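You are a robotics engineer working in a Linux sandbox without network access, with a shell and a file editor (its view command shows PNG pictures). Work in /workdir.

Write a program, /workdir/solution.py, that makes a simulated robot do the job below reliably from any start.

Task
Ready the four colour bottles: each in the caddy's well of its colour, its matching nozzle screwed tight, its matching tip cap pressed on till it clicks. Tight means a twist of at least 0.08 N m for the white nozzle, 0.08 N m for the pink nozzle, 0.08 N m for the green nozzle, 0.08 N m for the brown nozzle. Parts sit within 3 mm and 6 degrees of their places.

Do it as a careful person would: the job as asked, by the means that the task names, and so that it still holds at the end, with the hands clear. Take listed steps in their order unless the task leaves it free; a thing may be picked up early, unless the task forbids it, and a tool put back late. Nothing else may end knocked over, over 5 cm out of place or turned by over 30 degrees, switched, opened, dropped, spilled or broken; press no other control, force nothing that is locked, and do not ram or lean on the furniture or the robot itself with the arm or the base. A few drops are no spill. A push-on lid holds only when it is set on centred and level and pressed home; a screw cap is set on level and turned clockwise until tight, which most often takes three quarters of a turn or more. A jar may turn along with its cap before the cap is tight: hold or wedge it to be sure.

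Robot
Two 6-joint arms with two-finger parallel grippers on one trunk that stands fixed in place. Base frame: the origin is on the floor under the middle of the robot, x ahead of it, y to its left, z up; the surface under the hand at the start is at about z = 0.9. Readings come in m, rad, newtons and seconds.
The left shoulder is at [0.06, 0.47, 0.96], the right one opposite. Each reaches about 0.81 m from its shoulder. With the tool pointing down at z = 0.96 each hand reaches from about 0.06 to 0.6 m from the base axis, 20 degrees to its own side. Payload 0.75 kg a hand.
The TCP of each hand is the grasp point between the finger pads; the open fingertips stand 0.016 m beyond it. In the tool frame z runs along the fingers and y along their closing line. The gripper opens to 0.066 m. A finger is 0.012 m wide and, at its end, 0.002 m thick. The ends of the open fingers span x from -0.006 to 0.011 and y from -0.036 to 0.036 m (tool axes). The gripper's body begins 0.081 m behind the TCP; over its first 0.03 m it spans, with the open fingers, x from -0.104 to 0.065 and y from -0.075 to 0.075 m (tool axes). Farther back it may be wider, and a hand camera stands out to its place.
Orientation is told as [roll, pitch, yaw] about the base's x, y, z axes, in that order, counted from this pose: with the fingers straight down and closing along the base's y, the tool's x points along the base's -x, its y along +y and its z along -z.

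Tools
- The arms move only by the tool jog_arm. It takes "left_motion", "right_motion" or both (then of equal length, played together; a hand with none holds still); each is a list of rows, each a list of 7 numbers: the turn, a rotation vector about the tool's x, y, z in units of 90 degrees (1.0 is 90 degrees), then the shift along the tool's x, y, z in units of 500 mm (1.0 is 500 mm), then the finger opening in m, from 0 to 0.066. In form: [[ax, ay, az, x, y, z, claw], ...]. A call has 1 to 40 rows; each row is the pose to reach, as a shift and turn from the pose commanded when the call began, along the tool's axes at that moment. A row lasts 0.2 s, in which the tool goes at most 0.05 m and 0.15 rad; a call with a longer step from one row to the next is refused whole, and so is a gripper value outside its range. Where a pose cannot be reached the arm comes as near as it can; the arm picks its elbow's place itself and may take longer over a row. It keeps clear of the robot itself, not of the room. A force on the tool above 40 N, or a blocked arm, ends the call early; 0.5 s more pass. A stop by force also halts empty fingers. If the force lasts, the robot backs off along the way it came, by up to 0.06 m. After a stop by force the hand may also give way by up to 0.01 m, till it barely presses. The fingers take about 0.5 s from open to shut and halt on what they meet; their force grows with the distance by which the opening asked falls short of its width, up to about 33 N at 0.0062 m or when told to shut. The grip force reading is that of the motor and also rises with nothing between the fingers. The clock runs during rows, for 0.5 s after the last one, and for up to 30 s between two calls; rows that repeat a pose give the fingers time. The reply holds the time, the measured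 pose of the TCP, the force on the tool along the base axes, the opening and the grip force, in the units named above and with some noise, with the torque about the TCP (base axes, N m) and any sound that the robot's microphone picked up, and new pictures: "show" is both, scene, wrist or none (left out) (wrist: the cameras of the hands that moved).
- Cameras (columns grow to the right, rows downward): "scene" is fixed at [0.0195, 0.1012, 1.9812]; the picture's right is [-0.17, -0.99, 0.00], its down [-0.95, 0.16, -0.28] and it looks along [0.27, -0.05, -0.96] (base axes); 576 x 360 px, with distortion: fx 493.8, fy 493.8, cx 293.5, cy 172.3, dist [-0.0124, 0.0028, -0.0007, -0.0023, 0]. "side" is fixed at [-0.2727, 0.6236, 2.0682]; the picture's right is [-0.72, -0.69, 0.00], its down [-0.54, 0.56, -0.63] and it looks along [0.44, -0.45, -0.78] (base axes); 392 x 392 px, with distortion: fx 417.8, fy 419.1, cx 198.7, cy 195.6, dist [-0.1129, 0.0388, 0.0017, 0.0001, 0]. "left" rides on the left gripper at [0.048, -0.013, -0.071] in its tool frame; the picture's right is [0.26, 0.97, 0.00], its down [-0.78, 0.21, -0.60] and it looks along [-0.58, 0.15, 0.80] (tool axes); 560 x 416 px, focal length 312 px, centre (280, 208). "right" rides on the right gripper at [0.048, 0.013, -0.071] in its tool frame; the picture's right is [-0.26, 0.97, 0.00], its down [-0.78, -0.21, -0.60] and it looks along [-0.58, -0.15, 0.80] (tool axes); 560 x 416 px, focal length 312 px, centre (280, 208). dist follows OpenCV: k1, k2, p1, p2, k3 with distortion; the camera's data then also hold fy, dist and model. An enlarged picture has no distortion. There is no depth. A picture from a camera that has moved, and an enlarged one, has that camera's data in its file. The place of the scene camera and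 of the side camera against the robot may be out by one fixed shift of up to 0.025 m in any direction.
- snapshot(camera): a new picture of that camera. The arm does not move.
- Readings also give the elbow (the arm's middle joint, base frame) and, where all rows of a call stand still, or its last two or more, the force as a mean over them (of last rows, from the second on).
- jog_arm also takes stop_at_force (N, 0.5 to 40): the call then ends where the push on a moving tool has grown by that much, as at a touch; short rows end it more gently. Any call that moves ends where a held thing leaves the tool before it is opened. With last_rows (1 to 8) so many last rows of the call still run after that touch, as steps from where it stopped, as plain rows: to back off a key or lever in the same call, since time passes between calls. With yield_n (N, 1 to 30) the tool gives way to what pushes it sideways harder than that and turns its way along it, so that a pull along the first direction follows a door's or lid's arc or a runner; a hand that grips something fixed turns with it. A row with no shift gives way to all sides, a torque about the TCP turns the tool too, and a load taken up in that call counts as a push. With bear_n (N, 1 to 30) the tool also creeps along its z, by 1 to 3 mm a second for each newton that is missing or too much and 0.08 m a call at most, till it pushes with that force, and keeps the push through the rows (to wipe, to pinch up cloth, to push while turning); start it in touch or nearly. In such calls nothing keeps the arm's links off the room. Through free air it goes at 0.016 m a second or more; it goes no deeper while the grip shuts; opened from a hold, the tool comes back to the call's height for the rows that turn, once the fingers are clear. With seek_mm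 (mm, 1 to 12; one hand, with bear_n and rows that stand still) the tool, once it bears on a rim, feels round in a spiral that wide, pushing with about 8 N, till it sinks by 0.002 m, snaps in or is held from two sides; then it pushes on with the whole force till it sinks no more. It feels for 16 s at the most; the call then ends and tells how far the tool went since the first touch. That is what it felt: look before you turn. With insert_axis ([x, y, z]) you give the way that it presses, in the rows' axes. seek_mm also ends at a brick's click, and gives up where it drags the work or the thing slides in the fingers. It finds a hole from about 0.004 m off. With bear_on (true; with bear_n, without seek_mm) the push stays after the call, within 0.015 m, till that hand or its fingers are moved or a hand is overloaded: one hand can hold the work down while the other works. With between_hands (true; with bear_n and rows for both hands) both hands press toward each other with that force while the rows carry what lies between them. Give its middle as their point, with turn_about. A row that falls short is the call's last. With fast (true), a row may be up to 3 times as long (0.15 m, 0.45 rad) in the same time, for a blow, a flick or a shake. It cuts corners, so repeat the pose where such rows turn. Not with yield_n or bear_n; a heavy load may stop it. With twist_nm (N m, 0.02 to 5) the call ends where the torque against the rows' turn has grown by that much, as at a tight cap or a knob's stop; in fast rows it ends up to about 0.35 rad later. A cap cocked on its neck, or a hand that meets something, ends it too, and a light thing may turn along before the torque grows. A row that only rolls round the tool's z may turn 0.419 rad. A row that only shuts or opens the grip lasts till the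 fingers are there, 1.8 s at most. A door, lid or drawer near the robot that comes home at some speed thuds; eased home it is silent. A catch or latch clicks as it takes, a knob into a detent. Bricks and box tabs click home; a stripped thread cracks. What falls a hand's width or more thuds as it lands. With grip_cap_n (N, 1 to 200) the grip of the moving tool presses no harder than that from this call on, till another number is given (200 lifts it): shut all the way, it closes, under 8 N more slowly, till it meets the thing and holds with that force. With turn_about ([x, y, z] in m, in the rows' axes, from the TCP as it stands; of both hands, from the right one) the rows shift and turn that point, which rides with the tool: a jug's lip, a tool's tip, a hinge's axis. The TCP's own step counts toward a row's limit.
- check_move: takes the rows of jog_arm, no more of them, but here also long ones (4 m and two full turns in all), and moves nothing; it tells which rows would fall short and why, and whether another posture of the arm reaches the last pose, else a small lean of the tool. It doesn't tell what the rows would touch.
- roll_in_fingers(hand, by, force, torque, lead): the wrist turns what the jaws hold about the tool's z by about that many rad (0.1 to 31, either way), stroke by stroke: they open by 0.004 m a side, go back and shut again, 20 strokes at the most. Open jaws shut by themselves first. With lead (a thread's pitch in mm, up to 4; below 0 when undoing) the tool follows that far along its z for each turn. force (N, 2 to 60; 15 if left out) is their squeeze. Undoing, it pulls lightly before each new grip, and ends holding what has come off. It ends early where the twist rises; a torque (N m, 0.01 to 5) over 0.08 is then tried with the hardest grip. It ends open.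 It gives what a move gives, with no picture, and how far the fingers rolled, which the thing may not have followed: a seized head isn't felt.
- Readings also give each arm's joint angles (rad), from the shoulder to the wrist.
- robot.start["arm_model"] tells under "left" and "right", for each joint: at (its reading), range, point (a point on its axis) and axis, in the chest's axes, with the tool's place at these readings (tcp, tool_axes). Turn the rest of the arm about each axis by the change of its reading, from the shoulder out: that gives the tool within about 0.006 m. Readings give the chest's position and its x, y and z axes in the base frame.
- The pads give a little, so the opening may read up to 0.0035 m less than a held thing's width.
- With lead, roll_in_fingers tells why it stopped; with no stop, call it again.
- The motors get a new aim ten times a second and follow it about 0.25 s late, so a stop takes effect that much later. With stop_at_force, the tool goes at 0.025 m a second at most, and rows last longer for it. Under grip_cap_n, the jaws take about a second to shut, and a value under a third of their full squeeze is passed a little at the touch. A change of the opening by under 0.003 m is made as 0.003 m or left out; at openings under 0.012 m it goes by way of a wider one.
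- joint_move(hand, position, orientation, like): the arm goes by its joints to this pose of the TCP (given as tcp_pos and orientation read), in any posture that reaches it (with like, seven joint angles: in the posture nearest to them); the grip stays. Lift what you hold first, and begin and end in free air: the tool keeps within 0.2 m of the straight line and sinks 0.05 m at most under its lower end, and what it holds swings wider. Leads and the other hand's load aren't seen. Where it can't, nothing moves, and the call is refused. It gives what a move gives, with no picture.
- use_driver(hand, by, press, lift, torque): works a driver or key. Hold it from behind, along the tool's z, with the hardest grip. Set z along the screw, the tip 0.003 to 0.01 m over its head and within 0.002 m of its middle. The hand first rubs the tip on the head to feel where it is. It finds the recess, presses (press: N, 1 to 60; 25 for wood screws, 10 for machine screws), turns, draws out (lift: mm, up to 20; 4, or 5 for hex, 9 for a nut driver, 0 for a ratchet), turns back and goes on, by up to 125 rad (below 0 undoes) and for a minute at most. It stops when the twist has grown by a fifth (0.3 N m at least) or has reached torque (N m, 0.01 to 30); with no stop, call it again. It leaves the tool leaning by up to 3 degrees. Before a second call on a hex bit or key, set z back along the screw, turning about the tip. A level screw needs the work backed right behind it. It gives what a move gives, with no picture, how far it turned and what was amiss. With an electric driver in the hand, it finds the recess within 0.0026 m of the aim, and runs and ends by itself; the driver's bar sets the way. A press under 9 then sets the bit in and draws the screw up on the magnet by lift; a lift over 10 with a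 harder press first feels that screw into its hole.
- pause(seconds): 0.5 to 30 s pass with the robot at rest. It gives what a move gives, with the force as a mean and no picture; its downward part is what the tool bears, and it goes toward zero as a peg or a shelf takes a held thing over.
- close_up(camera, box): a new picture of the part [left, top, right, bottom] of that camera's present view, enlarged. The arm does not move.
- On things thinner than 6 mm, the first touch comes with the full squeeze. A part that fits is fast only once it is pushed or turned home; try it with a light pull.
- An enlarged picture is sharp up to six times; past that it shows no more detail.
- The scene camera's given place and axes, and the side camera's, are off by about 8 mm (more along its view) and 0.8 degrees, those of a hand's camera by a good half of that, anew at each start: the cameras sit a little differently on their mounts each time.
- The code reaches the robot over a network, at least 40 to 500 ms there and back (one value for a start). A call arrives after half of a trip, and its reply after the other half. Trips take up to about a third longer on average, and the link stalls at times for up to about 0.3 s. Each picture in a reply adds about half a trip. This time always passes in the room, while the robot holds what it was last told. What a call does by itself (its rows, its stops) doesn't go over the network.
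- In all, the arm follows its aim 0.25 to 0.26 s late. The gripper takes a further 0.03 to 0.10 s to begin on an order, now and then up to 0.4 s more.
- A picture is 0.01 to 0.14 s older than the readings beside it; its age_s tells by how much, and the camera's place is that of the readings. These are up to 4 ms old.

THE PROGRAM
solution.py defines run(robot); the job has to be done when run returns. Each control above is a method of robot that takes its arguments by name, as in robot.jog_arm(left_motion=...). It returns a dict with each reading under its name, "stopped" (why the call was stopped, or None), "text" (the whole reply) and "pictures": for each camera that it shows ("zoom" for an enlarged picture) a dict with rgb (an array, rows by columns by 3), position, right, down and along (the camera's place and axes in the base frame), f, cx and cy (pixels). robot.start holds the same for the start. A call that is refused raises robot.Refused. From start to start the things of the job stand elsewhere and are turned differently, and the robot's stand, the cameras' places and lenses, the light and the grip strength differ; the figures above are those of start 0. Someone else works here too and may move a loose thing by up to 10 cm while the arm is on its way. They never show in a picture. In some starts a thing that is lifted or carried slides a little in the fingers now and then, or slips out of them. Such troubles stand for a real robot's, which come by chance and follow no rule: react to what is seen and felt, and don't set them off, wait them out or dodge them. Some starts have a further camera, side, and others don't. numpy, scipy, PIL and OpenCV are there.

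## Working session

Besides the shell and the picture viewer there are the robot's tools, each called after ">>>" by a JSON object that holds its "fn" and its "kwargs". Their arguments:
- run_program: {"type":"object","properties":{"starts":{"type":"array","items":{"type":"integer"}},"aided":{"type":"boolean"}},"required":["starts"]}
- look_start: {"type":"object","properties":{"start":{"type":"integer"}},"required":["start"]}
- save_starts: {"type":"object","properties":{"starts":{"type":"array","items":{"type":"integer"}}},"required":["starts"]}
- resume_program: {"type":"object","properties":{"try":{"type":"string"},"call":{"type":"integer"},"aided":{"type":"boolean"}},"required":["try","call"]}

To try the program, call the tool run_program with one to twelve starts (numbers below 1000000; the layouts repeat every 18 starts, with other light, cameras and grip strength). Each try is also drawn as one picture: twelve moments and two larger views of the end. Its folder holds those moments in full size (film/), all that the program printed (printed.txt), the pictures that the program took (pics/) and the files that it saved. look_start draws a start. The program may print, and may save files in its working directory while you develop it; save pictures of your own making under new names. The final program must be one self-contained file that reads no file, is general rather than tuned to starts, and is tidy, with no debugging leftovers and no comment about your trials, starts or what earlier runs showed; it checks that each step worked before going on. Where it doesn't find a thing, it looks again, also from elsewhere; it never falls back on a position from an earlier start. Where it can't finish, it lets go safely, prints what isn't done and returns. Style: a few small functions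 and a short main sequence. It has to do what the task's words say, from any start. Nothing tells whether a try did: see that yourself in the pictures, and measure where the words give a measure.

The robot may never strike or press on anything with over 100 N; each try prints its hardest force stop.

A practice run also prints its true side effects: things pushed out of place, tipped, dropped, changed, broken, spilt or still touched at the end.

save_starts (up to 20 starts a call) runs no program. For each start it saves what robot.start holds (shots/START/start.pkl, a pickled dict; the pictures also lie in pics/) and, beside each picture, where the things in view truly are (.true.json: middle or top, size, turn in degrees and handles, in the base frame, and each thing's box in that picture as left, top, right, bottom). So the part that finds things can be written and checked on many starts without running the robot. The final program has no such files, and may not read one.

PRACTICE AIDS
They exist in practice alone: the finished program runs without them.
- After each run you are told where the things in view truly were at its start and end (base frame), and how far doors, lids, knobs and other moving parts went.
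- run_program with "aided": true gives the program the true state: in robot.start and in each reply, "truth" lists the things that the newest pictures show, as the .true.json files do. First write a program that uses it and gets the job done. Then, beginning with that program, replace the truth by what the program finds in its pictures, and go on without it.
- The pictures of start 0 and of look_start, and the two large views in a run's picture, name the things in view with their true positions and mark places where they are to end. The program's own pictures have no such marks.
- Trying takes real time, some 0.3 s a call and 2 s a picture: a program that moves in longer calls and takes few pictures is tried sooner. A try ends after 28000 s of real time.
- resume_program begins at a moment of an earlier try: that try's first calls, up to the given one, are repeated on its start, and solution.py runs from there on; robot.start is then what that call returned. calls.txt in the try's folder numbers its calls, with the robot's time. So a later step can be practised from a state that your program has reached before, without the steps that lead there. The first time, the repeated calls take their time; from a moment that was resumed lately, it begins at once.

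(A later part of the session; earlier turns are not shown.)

View /workdir/v/m0.png

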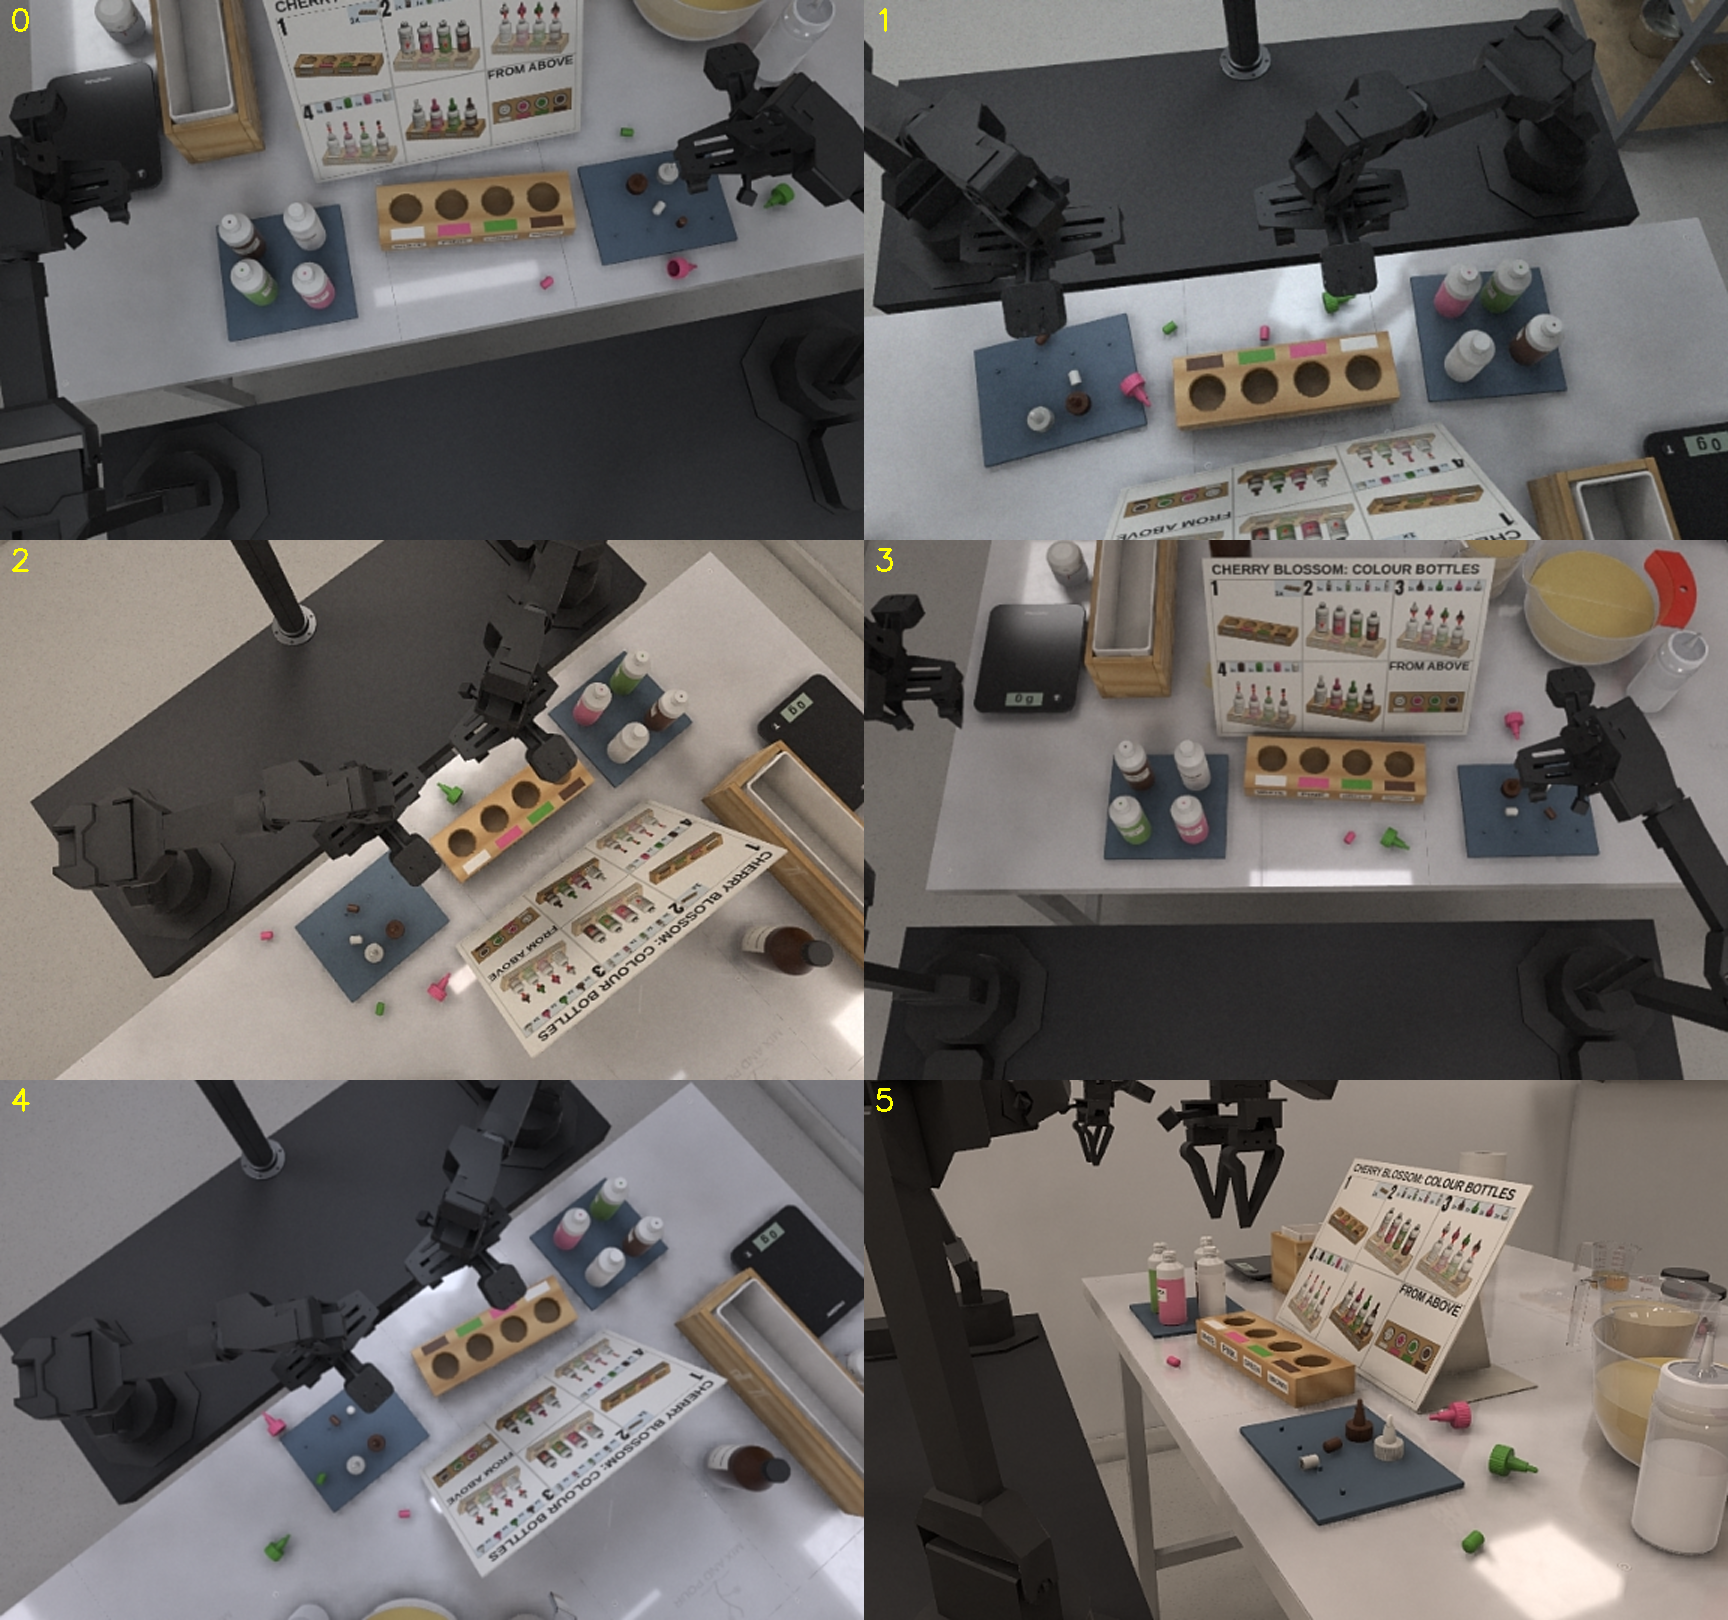

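View /workdir/v/m1.png

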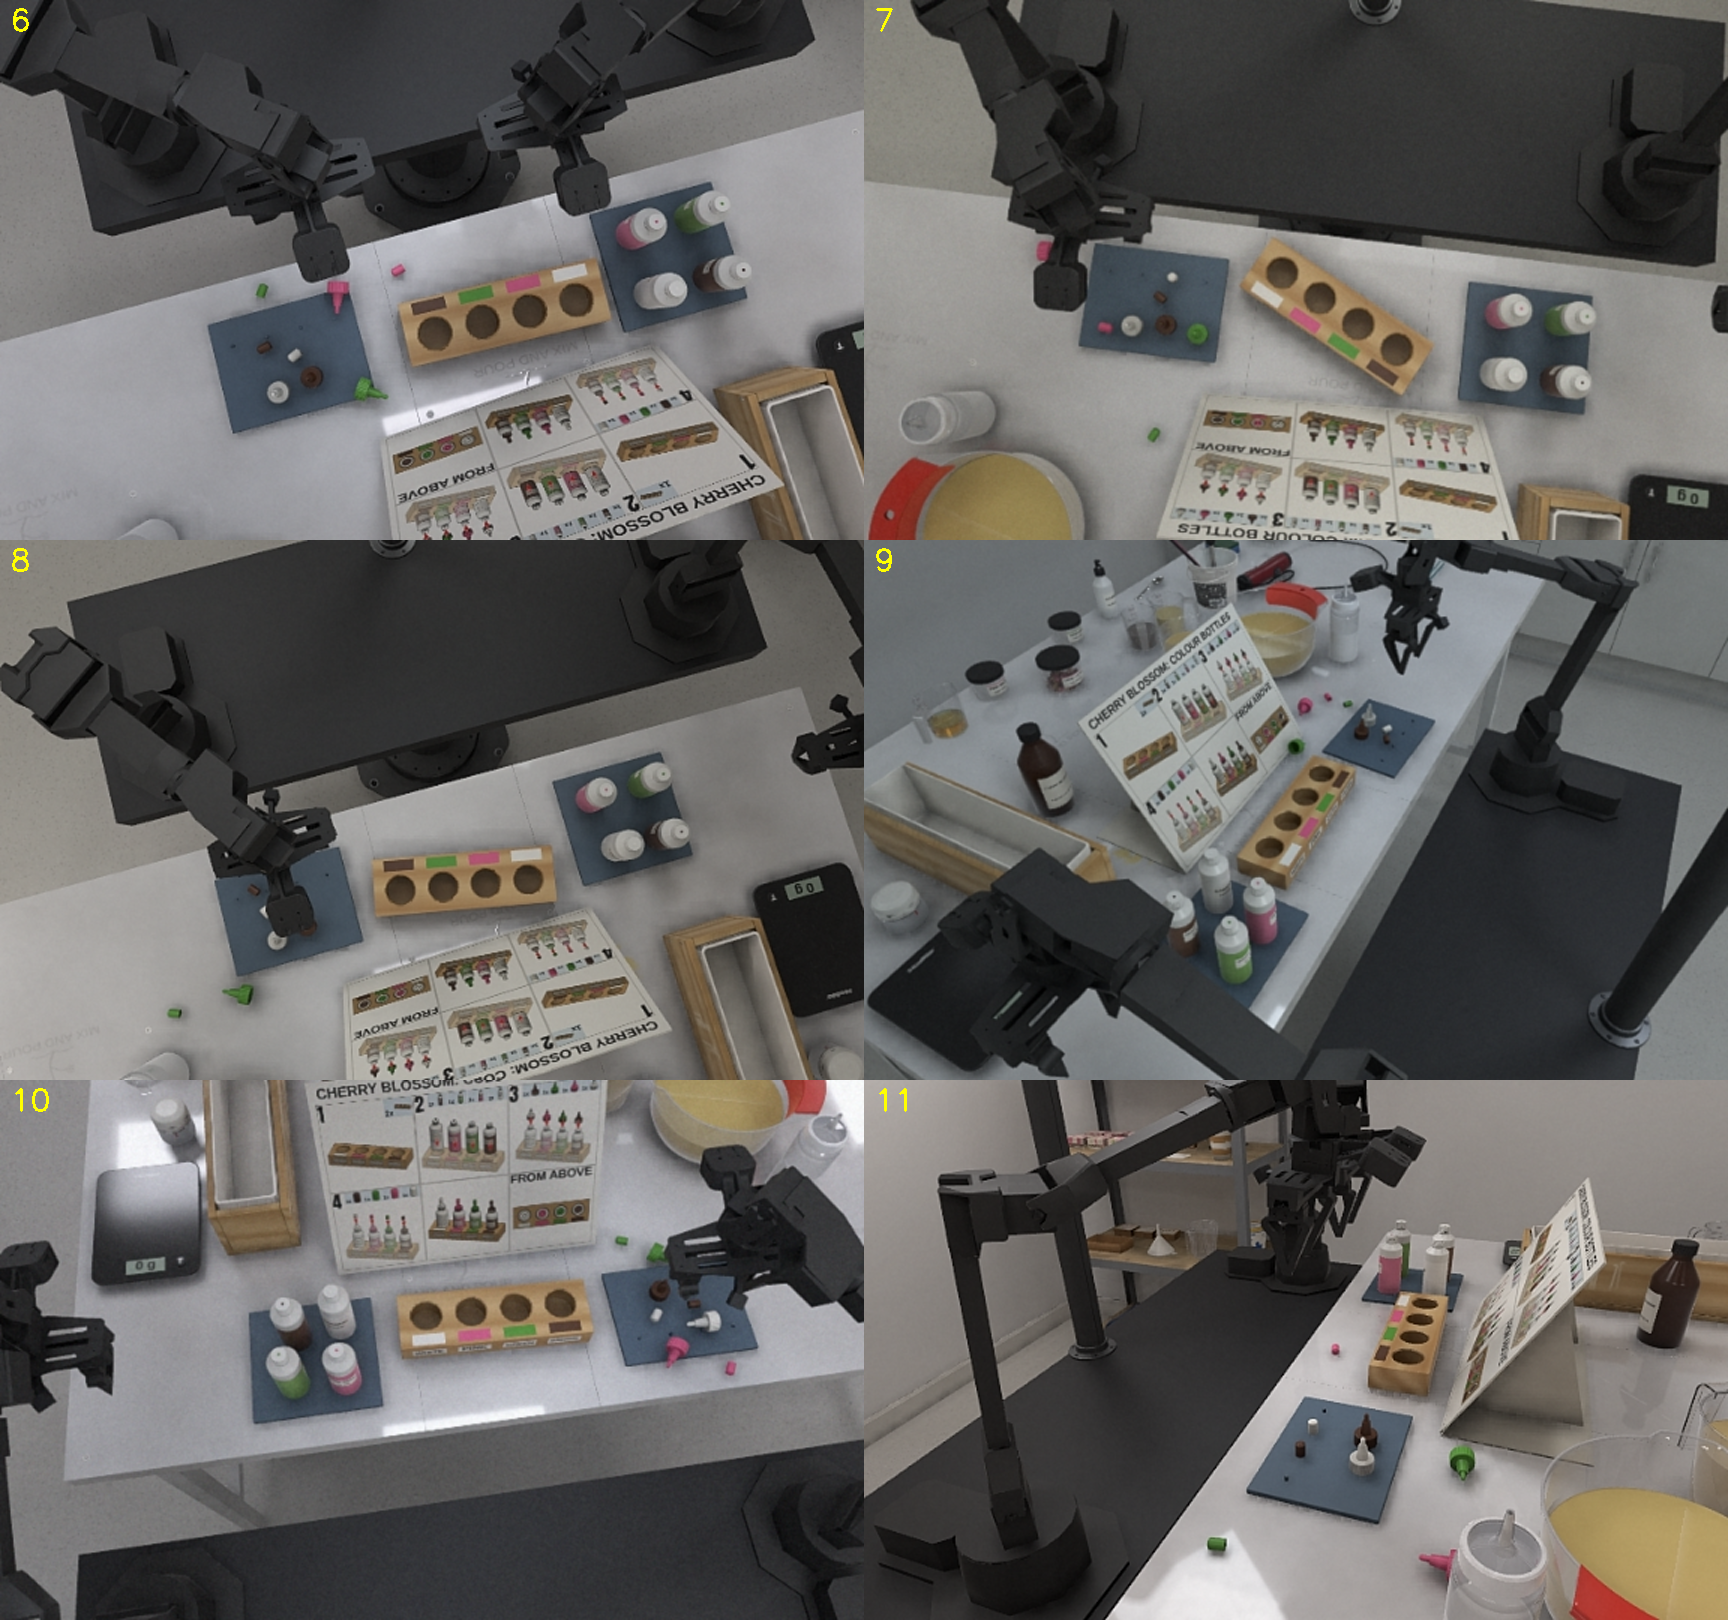

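View /workdir/v/m2.png

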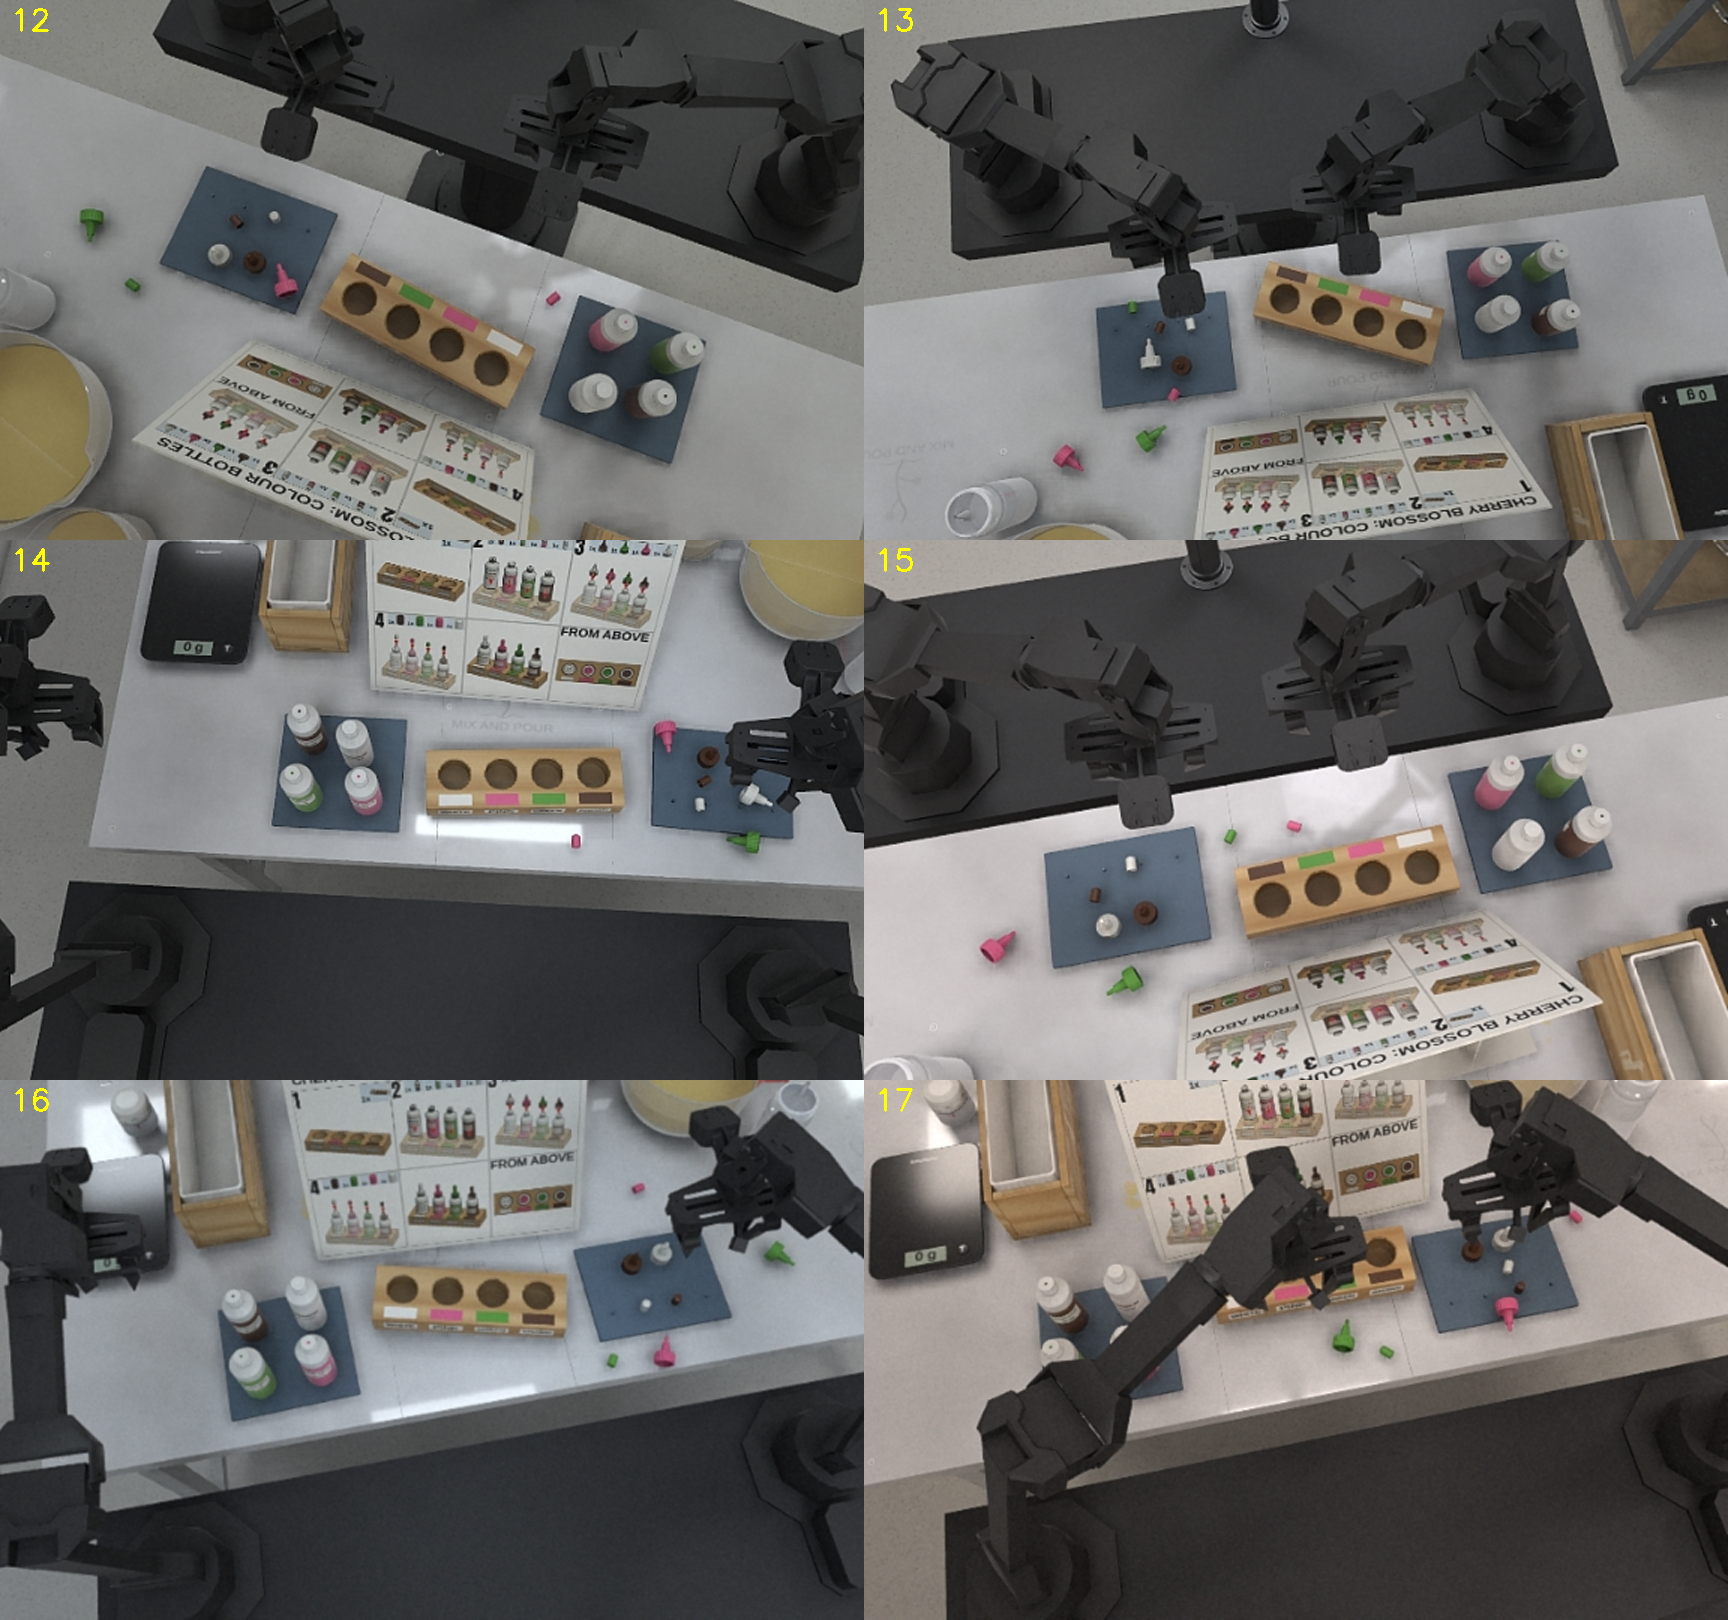

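```bash
cd /workdir; cat > reach.py <<'E'
import json,glob,pickle,sys,numpy as np
for s in range(18):
    th={}
    for f in glob.glob(f'shots/{s}/pics/*.true.json'):
        for t in json.load(open(f))['things']: th[t['name']]=t
    c=th['colour caddy']; a=np.radians(c['yaw']); u=np.array([np.cos(a),np.sin(a)])
    out=[]
    for k in (-1.5,-.5,.5,1.5):
        p=np.array(c['centre'][:2])+u*k*0.07
        out.append('L%.2f/R%.2f'%(np.linalg.norm(p-[.06,.47]),np.linalg.norm(p-[.06,-.47])))
    bl=[np.linalg.norm(np.array(t['centre'][:2])-[.06,.47]) for n,t in th.items() if 'squeeze' in n]
    pr=[np.linalg.norm(np.array(t['centre'][:2])-[.06,-.47]) for n,t in th.items() if n.endswith('nozzle') or n.endswith('cap')]
    st=pickle.load(open(f'shots/{s}/start.pkl','rb'))
    P=st['pictures']
    print(s,out,'bottles',np.round([min(bl),max(bl)],2),'parts',np.round([min(pr),max(pr)],2), 'scene',P['scene']['position'].round(2),P['scene']['f'],'side',P['side']['position'].round(2),P['side']['f'],P['left']['f'],P['right']['f'])
E
python3 reach.py
cat > solution.py <<'E'
import numpy as np, os, sys, time
def proj(p, X):
    d=np.asarray(X)-p['position']
    z=d@p['along']
    return np.array([p['cx']+p['f']*(d@p['right'])/z, p['cy']+p['f']*(d@p['down'])/z]), z
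def run(robot):
    s=robot.start
    print([k for k in s], os.getcwd())
    T={t['name']:t for t in s['truth']} if isinstance(s['truth'],list) else s['truth']
    print(s['truth'])
    p=s['pictures']['scene']
    for n in ['colour bottle leaflet','colour caddy','green squeeze bottle','white nozzle','green nozzle','green tip cap','white tip cap']:
        X = T[n]['centre'] if n in T else [0.62,-0.05,1.03]
        uv,z=proj(p,X)
        h=max(max(T[n]['size']) if n in T else 0.4,0.05)*0.6*p['f']/z
        box=[int(max(uv[0]-h,0)),int(max(uv[1]-h,0)),int(min(uv[0]+h,575)),int(min(uv[1]+h,359))]
        t=time.time()
        r=robot.close_up(camera='scene',box=box)
        z=r['pictures']['zoom']
        print(n,box,time.time()-t,{k:(v if k!='rgb' else v.shape) for k,v in z.items()})
    print(r['text']); print(list(r))
E
```

```text
0 ['L0.51/R0.66', 'L0.55/R0.60', 'L0.61/R0.54', 'L0.66/R0.48'] bottles [0.31 0.41] parts [0.25 0.46] scene [0.02 0.1  1.98] 493.8 side [-0.27  0.62  2.07] 417.8 312.4 312.4
1 ['L0.49/R0.66', 'L0.55/R0.60', 'L0.60/R0.55', 'L0.66/R0.49'] bottles [0.3  0.41] parts [0.27 0.6 ] scene [ 0.59 -0.02  1.84] 458.5 side [-0.08  0.36  1.74] 355.8 312.4 312.4
2 ['L0.59/R0.53', 'L0.53/R0.59', 'L0.48/R0.65', 'L0.43/R0.71'] bottles [0.27 0.38] parts [0.22 0.52] scene [ 0.43 -0.13  1.94] 397.4 side [-0.05  0.72  2.03] 469.3 312.4 312.4
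3 ['L0.57/R0.60', 'L0.63/R0.55', 'L0.68/R0.49', 'L0.74/R0.44'] bottles [0.35 0.47] parts [0.27 0.43] scene [-0.09 -0.01  2.02] 485.9 side [-0.31  0.51  1.65] 422.7 312.4 312.4
4 ['L0.41/R0.76', 'L0.45/R0.70', 'L0.49/R0.63', 'L0.54/R0.56'] bottles [0.25 0.36] parts [0.26 0.53] scene [ 0.45 -0.09  1.97] 397.5 side [-0.37 -0.61  1.24] 298.8 312.4 312.4
5 ['L0.55/R0.63', 'L0.61/R0.58', 'L0.67/R0.54', 'L0.74/R0.50'] bottles [0.37 0.46] parts [0.32 0.54] scene [ 0.07 -0.93  1.28] 483.3 side [-0.08  0.71  2.08] 469.3 312.4 312.4
6 ['L0.57/R0.69', 'L0.62/R0.63', 'L0.67/R0.58', 'L0.72/R0.53'] bottles [0.4  0.52] parts [0.31 0.53] scene [ 0.48 -0.11  1.89] 448.7 side [ 0.14 -0.56  1.67] 362.1 312.4 312.4
7 ['L0.62/R0.44', 'L0.57/R0.51', 'L0.54/R0.58', 'L0.51/R0.65'] bottles [0.29 0.41] parts [0.24 0.54] scene [ 0.4  -0.04  2.03] 493.8 side [-0.13  0.49  1.78] 364.5 312.4 312.4
8 ['L0.57/R0.66', 'L0.62/R0.59', 'L0.66/R0.53', 'L0.71/R0.48'] bottles [0.36 0.47] parts [0.24 0.46] scene [ 0.43 -0.1   2.08] 471.5 side [-0.27 -0.84  2.03] 437.9 312.4 312.4
9 ['L0.54/R0.59', 'L0.60/R0.53', 'L0.66/R0.48', 'L0.72/R0.43'] bottles [0.35 0.47] parts [0.29 0.47] scene [-0.03  0.63  1.74] 429.3 side [ 0.6  -0.56  1.81] 320.9 312.4 312.4
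10 ['L0.55/R0.65', 'L0.60/R0.59', 'L0.66/R0.53', 'L0.71/R0.48'] bottles [0.37 0.48] parts [0.25 0.52] scene [-0.03  0.11  1.91] 471.4 side [-0.06 -0.62  2.07] 469.3 312.4 312.4
11 ['L0.44/R0.73', 'L0.49/R0.67', 'L0.55/R0.61', 'L0.60/R0.56'] bottles [0.27 0.38] parts [0.22 0.54] scene [ 0.52 -0.82  1.4 ] 399.2 side [0.06 0.09 1.95] 313.1 312.4 312.4
12 ['L0.57/R0.73', 'L0.61/R0.67', 'L0.66/R0.61', 'L0.71/R0.56'] bottles [0.38 0.5 ] parts [0.41 0.71] scene [0.64 0.05 1.95] 493.8 side [0.05 0.41 1.79] 380.9 312.4 312.4
13 ['L0.49/R0.73', 'L0.51/R0.66', 'L0.54/R0.59', 'L0.58/R0.52'] bottles [0.31 0.41] parts [0.33 0.52] scene [ 0.55 -0.03  1.99] 453.8 side [0.12 0.84 1.37] 469.3 312.4 312.4
14 ['L0.53/R0.56', 'L0.60/R0.50', 'L0.66/R0.45', 'L0.73/R0.40'] bottles [0.35 0.45] parts [0.22 0.4 ] scene [0.01 0.02 1.98] 487.7 side [-0.27  0.55  1.59] 308.7 312.4 312.4
15 ['L0.42/R0.76', 'L0.47/R0.70', 'L0.52/R0.64', 'L0.58/R0.59'] bottles [0.25 0.36] parts [0.35 0.58] scene [0.61 0.01 1.9 ] 493.8 side [-0.91  1.47  2.13] 469.3 312.4 312.4
16 ['L0.50/R0.67', 'L0.54/R0.60', 'L0.59/R0.54', 'L0.64/R0.47'] bottles [0.28 0.41] parts [0.27 0.5 ] scene [-0.09  0.13  1.96] 493.8 side [-0.21  1.31  2.03] 469.3 312.4 312.4
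17 ['L0.47/R0.69', 'L0.52/R0.63', 'L0.58/R0.57', 'L0.64/R0.52'] bottles [0.27 0.38] parts [0.32 0.53] scene [-0.08  0.12  1.9 ] 493.8 side [ 0.79 -0.23  1.75] 379.7 312.4 312.4
```

>>> {"fn": "run_program", "kwargs": {"starts": [5], "aided": true}}

```text
start 5: the program ran to its end; ended at 1 s after 7 calls; force stops 0; side effects: none; picture: runs/002_start5/film.png
truly, at the start (base frame, m): colour caddy middle [0.433, -0.052, 0.921], turned -82.0 degrees; white squeeze bottle middle [0.43, 0.197, 0.967], turned 90.0 degrees; pink squeeze bottle middle [0.36, 0.19, 0.967], turned -92.0 degrees; green squeeze bottle middle [0.363, 0.261, 0.967], turned 31.0 degrees; brown squeeze bottle middle [0.45, 0.28, 0.967], turned -76.0 degrees; white nozzle middle [0.445, -0.36, 0.93], turned -90.0 degrees; pink nozzle middle [0.548, -0.319, 0.915], turned 167.0 degrees; green nozzle middle [0.543, -0.443, 0.915], turned -61.0 degrees; brown nozzle middle [0.437, -0.31, 0.93], turned -90.0 degrees; white tip cap middle [0.358, -0.351, 0.914], turned -176.0 degrees; pink tip cap middle [0.313, 0.01, 0.906], turned 110.0 degrees; green tip cap middle [0.43, -0.525, 0.906], turned 26.0 degrees; brown tip cap middle [0.395, -0.327, 0.914], turned 18.0 degrees; nozzle board middle [0.405, -0.335, 0.907], turned -90.0 degrees; bottle board middle [0.405, 0.235, 0.904], turned -90.0 degrees; digital scale tare button middle [0.594, 0.43, 0.919], slid to -0.0 (shut 0.0, open 0.002)
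truly, at the end (base frame, m): colour caddy middle [0.433, -0.052, 0.921], turned -82.0 degrees; white squeeze bottle middle [0.43, 0.197, 0.967], turned 90.0 degrees; pink squeeze bottle middle [0.36, 0.19, 0.967], turned -92.0 degrees; green squeeze bottle middle [0.363, 0.261, 0.967], turned 31.0 degrees; brown squeeze bottle middle [0.45, 0.28, 0.967], turned -76.0 degrees; white nozzle middle [0.445, -0.36, 0.93], turned -90.0 degrees; pink nozzle middle [0.548, -0.319, 0.915], turned 167.0 degrees; green nozzle middle [0.543, -0.443, 0.915], turned -61.0 degrees; brown nozzle middle [0.437, -0.31, 0.93], turned -90.0 degrees; white tip cap middle [0.358, -0.351, 0.914], turned -176.0 degrees; pink tip cap middle [0.313, 0.01, 0.906], turned 110.0 degrees; green tip cap middle [0.43, -0.525, 0.906], turned 26.0 degrees; brown tip cap middle [0.395, -0.327, 0.914], turned 18.0 degrees; nozzle board middle [0.405, -0.335, 0.907], turned -90.0 degrees; bottle board middle [0.405, 0.235, 0.904], turned -90.0 degrees; digital scale tare button middle [0.594, 0.43, 0.919], slid to -0.0 (shut 0.0, open 0.002)
truly, parts that move: digital scale tare button slides from 0 (shut) to 2 (open) mm: -0 at the start, -0 to -0 on the way, -0 at the end
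': [0.594, 0.43, 0.919], 'handles': [[0.594, 0.43, 0.921]], 'moves': 'slides', 'axis': [0.0, 0.0, -1.0], 'now': -0.0, 'shut_open': [0.0, 0.002]}]
colour bottle leaflet [244, 18, 464, 238] 0.4680142402648926 {'position': array([ 0.0734, -0.9305,  1.2814]), 'right': array([ 0.91  , -0.4145,  0.    ]), 'down': array([-0.1344, -0.295 , -0.946 ]), 'along': array([ 0.3921,  0.8609, -0.3241]), 'f': 784.5, 'cx': 189.0, 'cy': 251.2, 'age_s': 0.041, 'rgb': (358, 576, 3)}
colour caddy [193, 105, 358, 270] 0.38408780097961426 {'position': array([ 0.0734, -0.9305,  1.2814]), 'right': array([ 0.91  , -0.4145,  0.    ]), 'down': array([-0.1344, -0.295 , -0.946 ]), 'along': array([ 0.3921,  0.8609, -0.3241]), 'f': 1048.2, 'cx': 326.7, 'cy': 146.0, 'age_s': 0.034, 'rgb': (358, 576, 3)}
green squeeze bottle [176, 108, 231, 163] 0.3830263614654541 {'position': array([ 0.0734, -0.9305,  1.2814]), 'right': array([ 0.91  , -0.4145,  0.    ]), 'down': array([-0.1344, -0.295 , -0.946 ]), 'along': array([ 0.3921,  0.8609, -0.3241]), 'f': 3147.7, 'cx': 873.4, 'cy': 418.7, 'age_s': 0.05, 'rgb': (358, 576, 3)}
white nozzle [339, 226, 378, 265] 0.3205912113189697 {'position': array([ 0.0734, -0.9305,  1.2814]), 'right': array([ 0.91  , -0.4145,  0.    ]), 'down': array([-0.1344, -0.295 , -0.946 ]), 'along': array([ 0.3921,  0.8609, -0.3241]), 'f': 4427.2, 'cx': -308.9, 'cy': -492.5, 'age_s': 0.047, 'rgb': (358, 576, 3)}
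green nozzle [424, 245, 464, 285] 0.33550190925598145 {'position': array([ 0.0734, -0.9305,  1.2814]), 'right': array([ 0.91  , -0.4145,  0.    ]), 'down': array([-0.1344, -0.295 , -0.946 ]), 'along': array([ 0.3921,  0.8609, -0.3241]), 'f': 4296.5, 'cx': -1056.1, 'cy': -648.1, 'age_s': 0.03, 'rgb': (358, 576, 3)}
green tip cap [393, 297, 441, 344] 0.32362842559814453 {'position': array([ 0.0734, -0.9305,  1.2814]), 'right': array([ 0.91  , -0.4145,  0.    ]), 'down': array([-0.1344, -0.295 , -0.946 ]), 'along': array([ 0.3921,  0.8609, -0.3241]), 'f': 3643.1, 'cx': -647.9, 'cy': -942.6, 'age_s': 0.047, 'rgb': (358, 576, 3)}
white tip cap [286, 244, 325, 283] 0.34209561347961426 {'position': array([ 0.0734, -0.9305,  1.2814]), 'right': array([ 0.91  , -0.4145,  0.    ]), 'down': array([-0.1344, -0.295 , -0.946 ]), 'along': array([ 0.3921,  0.8609, -0.3241]), 'f': 4427.2, 'cx': 177.3, 'cy': -656.9, 'age_s': 0.053, 'rgb': (358, 576, 3)}
9.16 times; it has an f, cx and cy of its own
['stopped', 'text', '9.16 times; it has an f, cx and cy of its own', 'truth', 'pictures']
```

```bash
cd /workdir; ls -R runs/002_start5 | head -60; cat runs/002_start5/calls.txt; head -c 600 runs/002_start5/printed.txt; cat > mont.py <<'E'
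import sys,cv2,numpy as np
def mont(files,out,cols=3,w=None,labels=None):
    ims=[cv2.imread(f) if isinstance(f,str) else f for f in files]
    W=w or max(i.shape[1] for i in ims)
    ims=[cv2.resize(i,(W,int(i.shape[0]*W/i.shape[1])),interpolation=cv2.INTER_AREA) if i.shape[1]!=W else i.copy() for i in ims]
    H=max(i.shape[0] for i in ims)
    rows=-(-len(ims)//cols)
    M=np.zeros((H*rows,W*cols,3),np.uint8)
    for k,i in enumerate(ims):
        lab=labels[k] if labels else (files[k].split('/')[-1][:-4] if isinstance(files[k],str) else str(k))
        cv2.putText(i,lab,(4,14),0,0.45,(0,255,255),1)
        M[k//cols*H:k//cols*H+i.shape[0],k%cols*W:k%cols*W+W]=i
    cv2.imwrite(out,M)
if __name__=='__main__':
    mont(sys.argv[4:],sys.argv[1],int(sys.argv[2]),int(sys.argv[3]) or None)
E
python3 mont.py v/a.png 3 0 runs/002_start5/pics/*zoom*.png
```

```text
runs/002_start5:
calls.txt
film
film.png
pics
printed.txt
solution.py

runs/002_start5/film:
00_0s.png
01_0s.png
02_0s.png
03_0s.png
04_0s.png
05_0s.png
06_1s.png
07_1s.png
08_1s.png
09_1s.png
10_1s.png
11_1s.png

runs/002_start5/pics:
000_left.json
000_left.png
000_right.json
000_right.png
000_scene.json
000_scene.png
000_side.json
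000_side.png
001_zoom.json
001_zoom.png
002_zoom.json
002_zoom.png
003_zoom.json
003_zoom.png
004_zoom.json
004_zoom.png
005_zoom.json
005_zoom.png
006_zoom.json
006_zoom.png
007_zoom.json
007_zoom.png
1 0.1 s close_up
2 0.2 s close_up
3 0.4 s close_up
4 0.5 s close_up
5 0.7 s close_up
6 0.8 s close_up
7 1.0 s close_up
['stopped', 'text', 't', 'left_tcp_pos', 'left_orientation', 'left_wrist_force', 'left_ft_torque', 'left_gripper_width', 'left_finger_force', 'left_joint angles', 'left_elbow', 'right_tcp_pos', 'right_orientation', 'right_wrist_force', 'right_ft_torque', 'right_gripper_width', 'right_finger_force', 'right_joint angles', 'right_elbow', 'chest position', 'chest axes', 'truth', 'pictures', 'arm_model'] /workdir/runs/002_start5
[{'name': 'colour caddy', 'centre': [0.433, -0.052, 0.921], 'size': [0.288, 0.09, 0.042], 'yaw': -82.0, 'tilt': 0, 'foot_top_z': [0.9, 0.942]}, {'name': 'white squeeze bott
```

View /workdir/v/a.png

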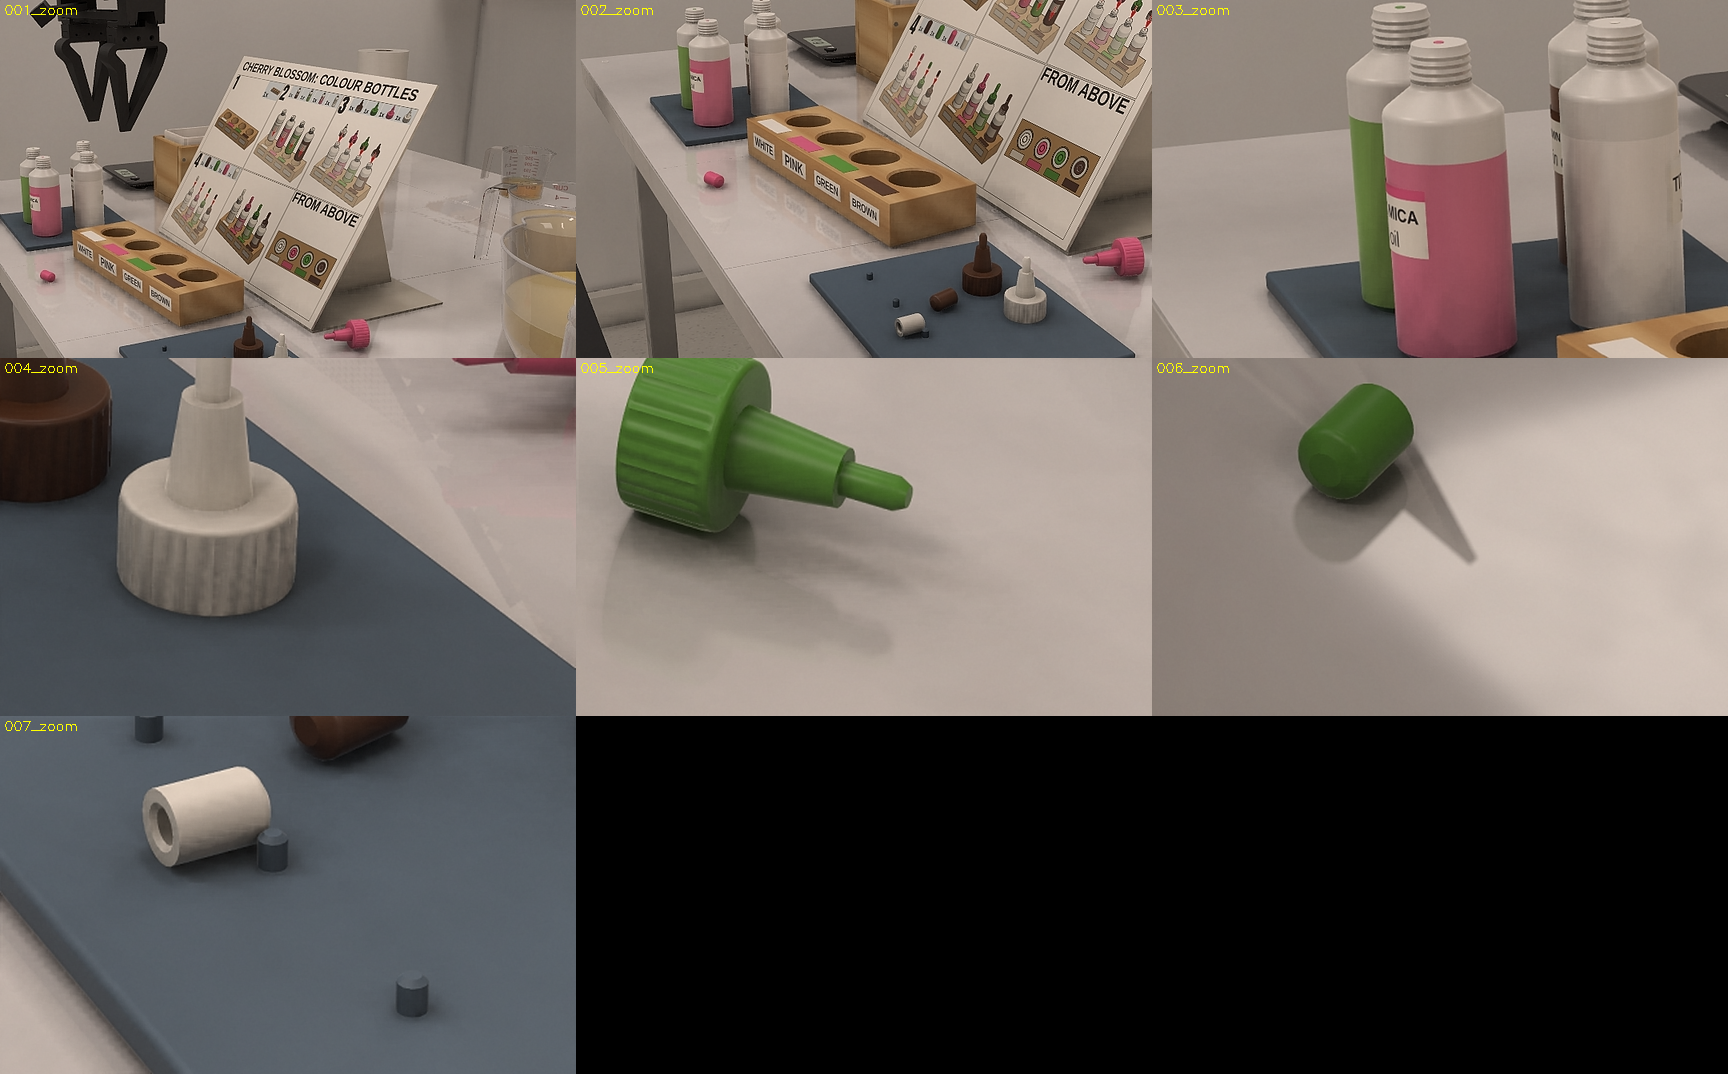

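```bash
mkdir -p /workdir/dev; cd /workdir; cat > dev/base.py <<'E'
import numpy as np, pickle, time
from scipy.spatial.transform import Rotation as Rot
np.set_printoptions(precision=4,suppress=True,linewidth=200)
R0=np.diag([-1.,1.,-1.])
def rv(v): return Rot.from_rotvec(np.asarray(v,float)).as_matrix()
def log(R): return Rot.from_matrix(R).as_rotvec()
def unit(v): v=np.asarray(v,float); return v/np.linalg.norm(v)
def rpy(o): return Rot.from_euler('xyz',o).as_matrix()@R0
def torpy(R): return Rot.from_matrix(R@R0).as_euler('xyz')
def ori(az,tilt,roll=0):
    """tool z leans by tilt (deg) from straight down toward azimuth az (deg)"""
    return rv([0,0,np.radians(az)])@rv([0,-np.radians(tilt),0])@R0@rv([0,0,np.radians(roll)])
def proj(p,X):
    d=np.asarray(X)-p['position']; z=d@p['along']
    return np.stack([p['cx']+p['f']*(d@p['right'])/z,p['cy']+p['f']*(d@p['down'])/z],-1)
class Arm:
    def __init__(s,robot,side,L):
        s.r=robot; s.side=side; s.L=L
        s.take(robot.start); s.cp=s.p.copy(); s.cR=s.R.copy(); s.claw=s.w
    def take(s,r):
        s.last=r
        s.p=np.array(r[s.side+'_tcp_pos']); s.R=rpy(r[s.side+'_orientation']); s.q=np.array(r[s.side+'_joint angles'])
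        s.w=r[s.side+'_gripper_width']; s.F=np.array(r[s.side+'_wrist_force']); s.T=np.array(r[s.side+'_ft_torque']); s.g=r[s.side+'_finger_force']
        s.L.append(r)
        return r
    def rows(s,p,R,claw,step=0.045,astep=0.14,hold=0):
        dv=log(s.cR.T@R); dp=s.cR.T@(p-s.cp)
        n=int(max(1,np.ceil(np.linalg.norm(dp)/step),np.ceil(np.linalg.norm(dv)/astep)))
        rows=[[*map(float,dv*k/n/(np.pi/2)),*map(float,dp*k/n/0.5),float(claw)] for k in range(1,n+1)]
        return rows+[rows[-1]]*hold
    def go(s,p=None,R=None,claw=None,step=0.045,astep=0.14,hold=0,**kw):
        p=s.cp if p is None else np.asarray(p,float); R=s.cR if R is None else R
        if claw is not None: s.claw=claw
        r=s.r.jog_arm(**{s.side+'_motion':s.rows(p,R,s.claw,step,astep,hold)},**kw)
        s.take(r); s.cp=p.copy(); s.cR=R.copy()
        return r
    def jm(s,p,R,**kw):
        r=s.r.joint_move(hand=s.side,position=[float(x) for x in p],orientation=[float(x) for x in torpy(R)],**kw)
        s.take(r); s.cp=np.array(p,float); s.cR=R.copy(); return r
    def show(s,tag=''):
        print(tag,'t',s.last['t'],'p',s.p,'err',((s.p-s.cp)*1e3).round(1),'rot',np.degrees(log(s.R@s.cR.T)).round(1),'F',s.F,'T',s.T,'w',s.w,'g',s.g,'q',s.q.round(2),s.last['stopped'] or '')
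def truth(r): return {t['name']:t for t in r.get('truth',[])}
E
cat > solution.py <<'E'
import sys; sys.path.insert(0,'/workdir/dev')
from base import *
def run(robot):
    L=[]; A=Arm(robot,'right',L); B=Arm(robot,'left',L)
    T=truth(robot.start); c=np.array(T['colour caddy']['centre'])
    t=time.time()
    r=A.go([0.33,-0.12,1.10],ori(0,0),show='wrist'); A.show(); print(r['text']); print(time.time()-t)
    r=A.go(hold=3); A.show('hold'); print(time.time()-t)
    for az,tilt,roll,d in [(0,0,0,.15),(45,0,0,.15),(90,0,0,.15),(-45,0,0,.15),(45,30,0,.15),(45,45,0,.15),(45,30,180,.15),(45,45,180,.15),(45,60,180,.15),(45,30,90,.15),(45,30,-90,.15)]:
        R=ori(az,tilt,roll)
        camd=R@unit([-0.58,-0.15,0.8])
        p=np.array([0.39,-0.05,0.942])-camd*d
        p[2]=max(p[2],1.04)
        try:
            r=A.jm(p,R); A.show(f'{az} {tilt} {roll}')
            r=robot.snapshot(camera='right'); L.append(r)
        except robot.Refused as e: print('refused',az,tilt,roll,e)
    print(r['text']); print(time.time()-t)
    for w in (0.04,0.02,0.0):
        A.go(claw=w,hold=2,show='wrist'); A.show()
    pickle.dump(L,open('log.pkl','wb'))
E
```

```text
(no output)
```

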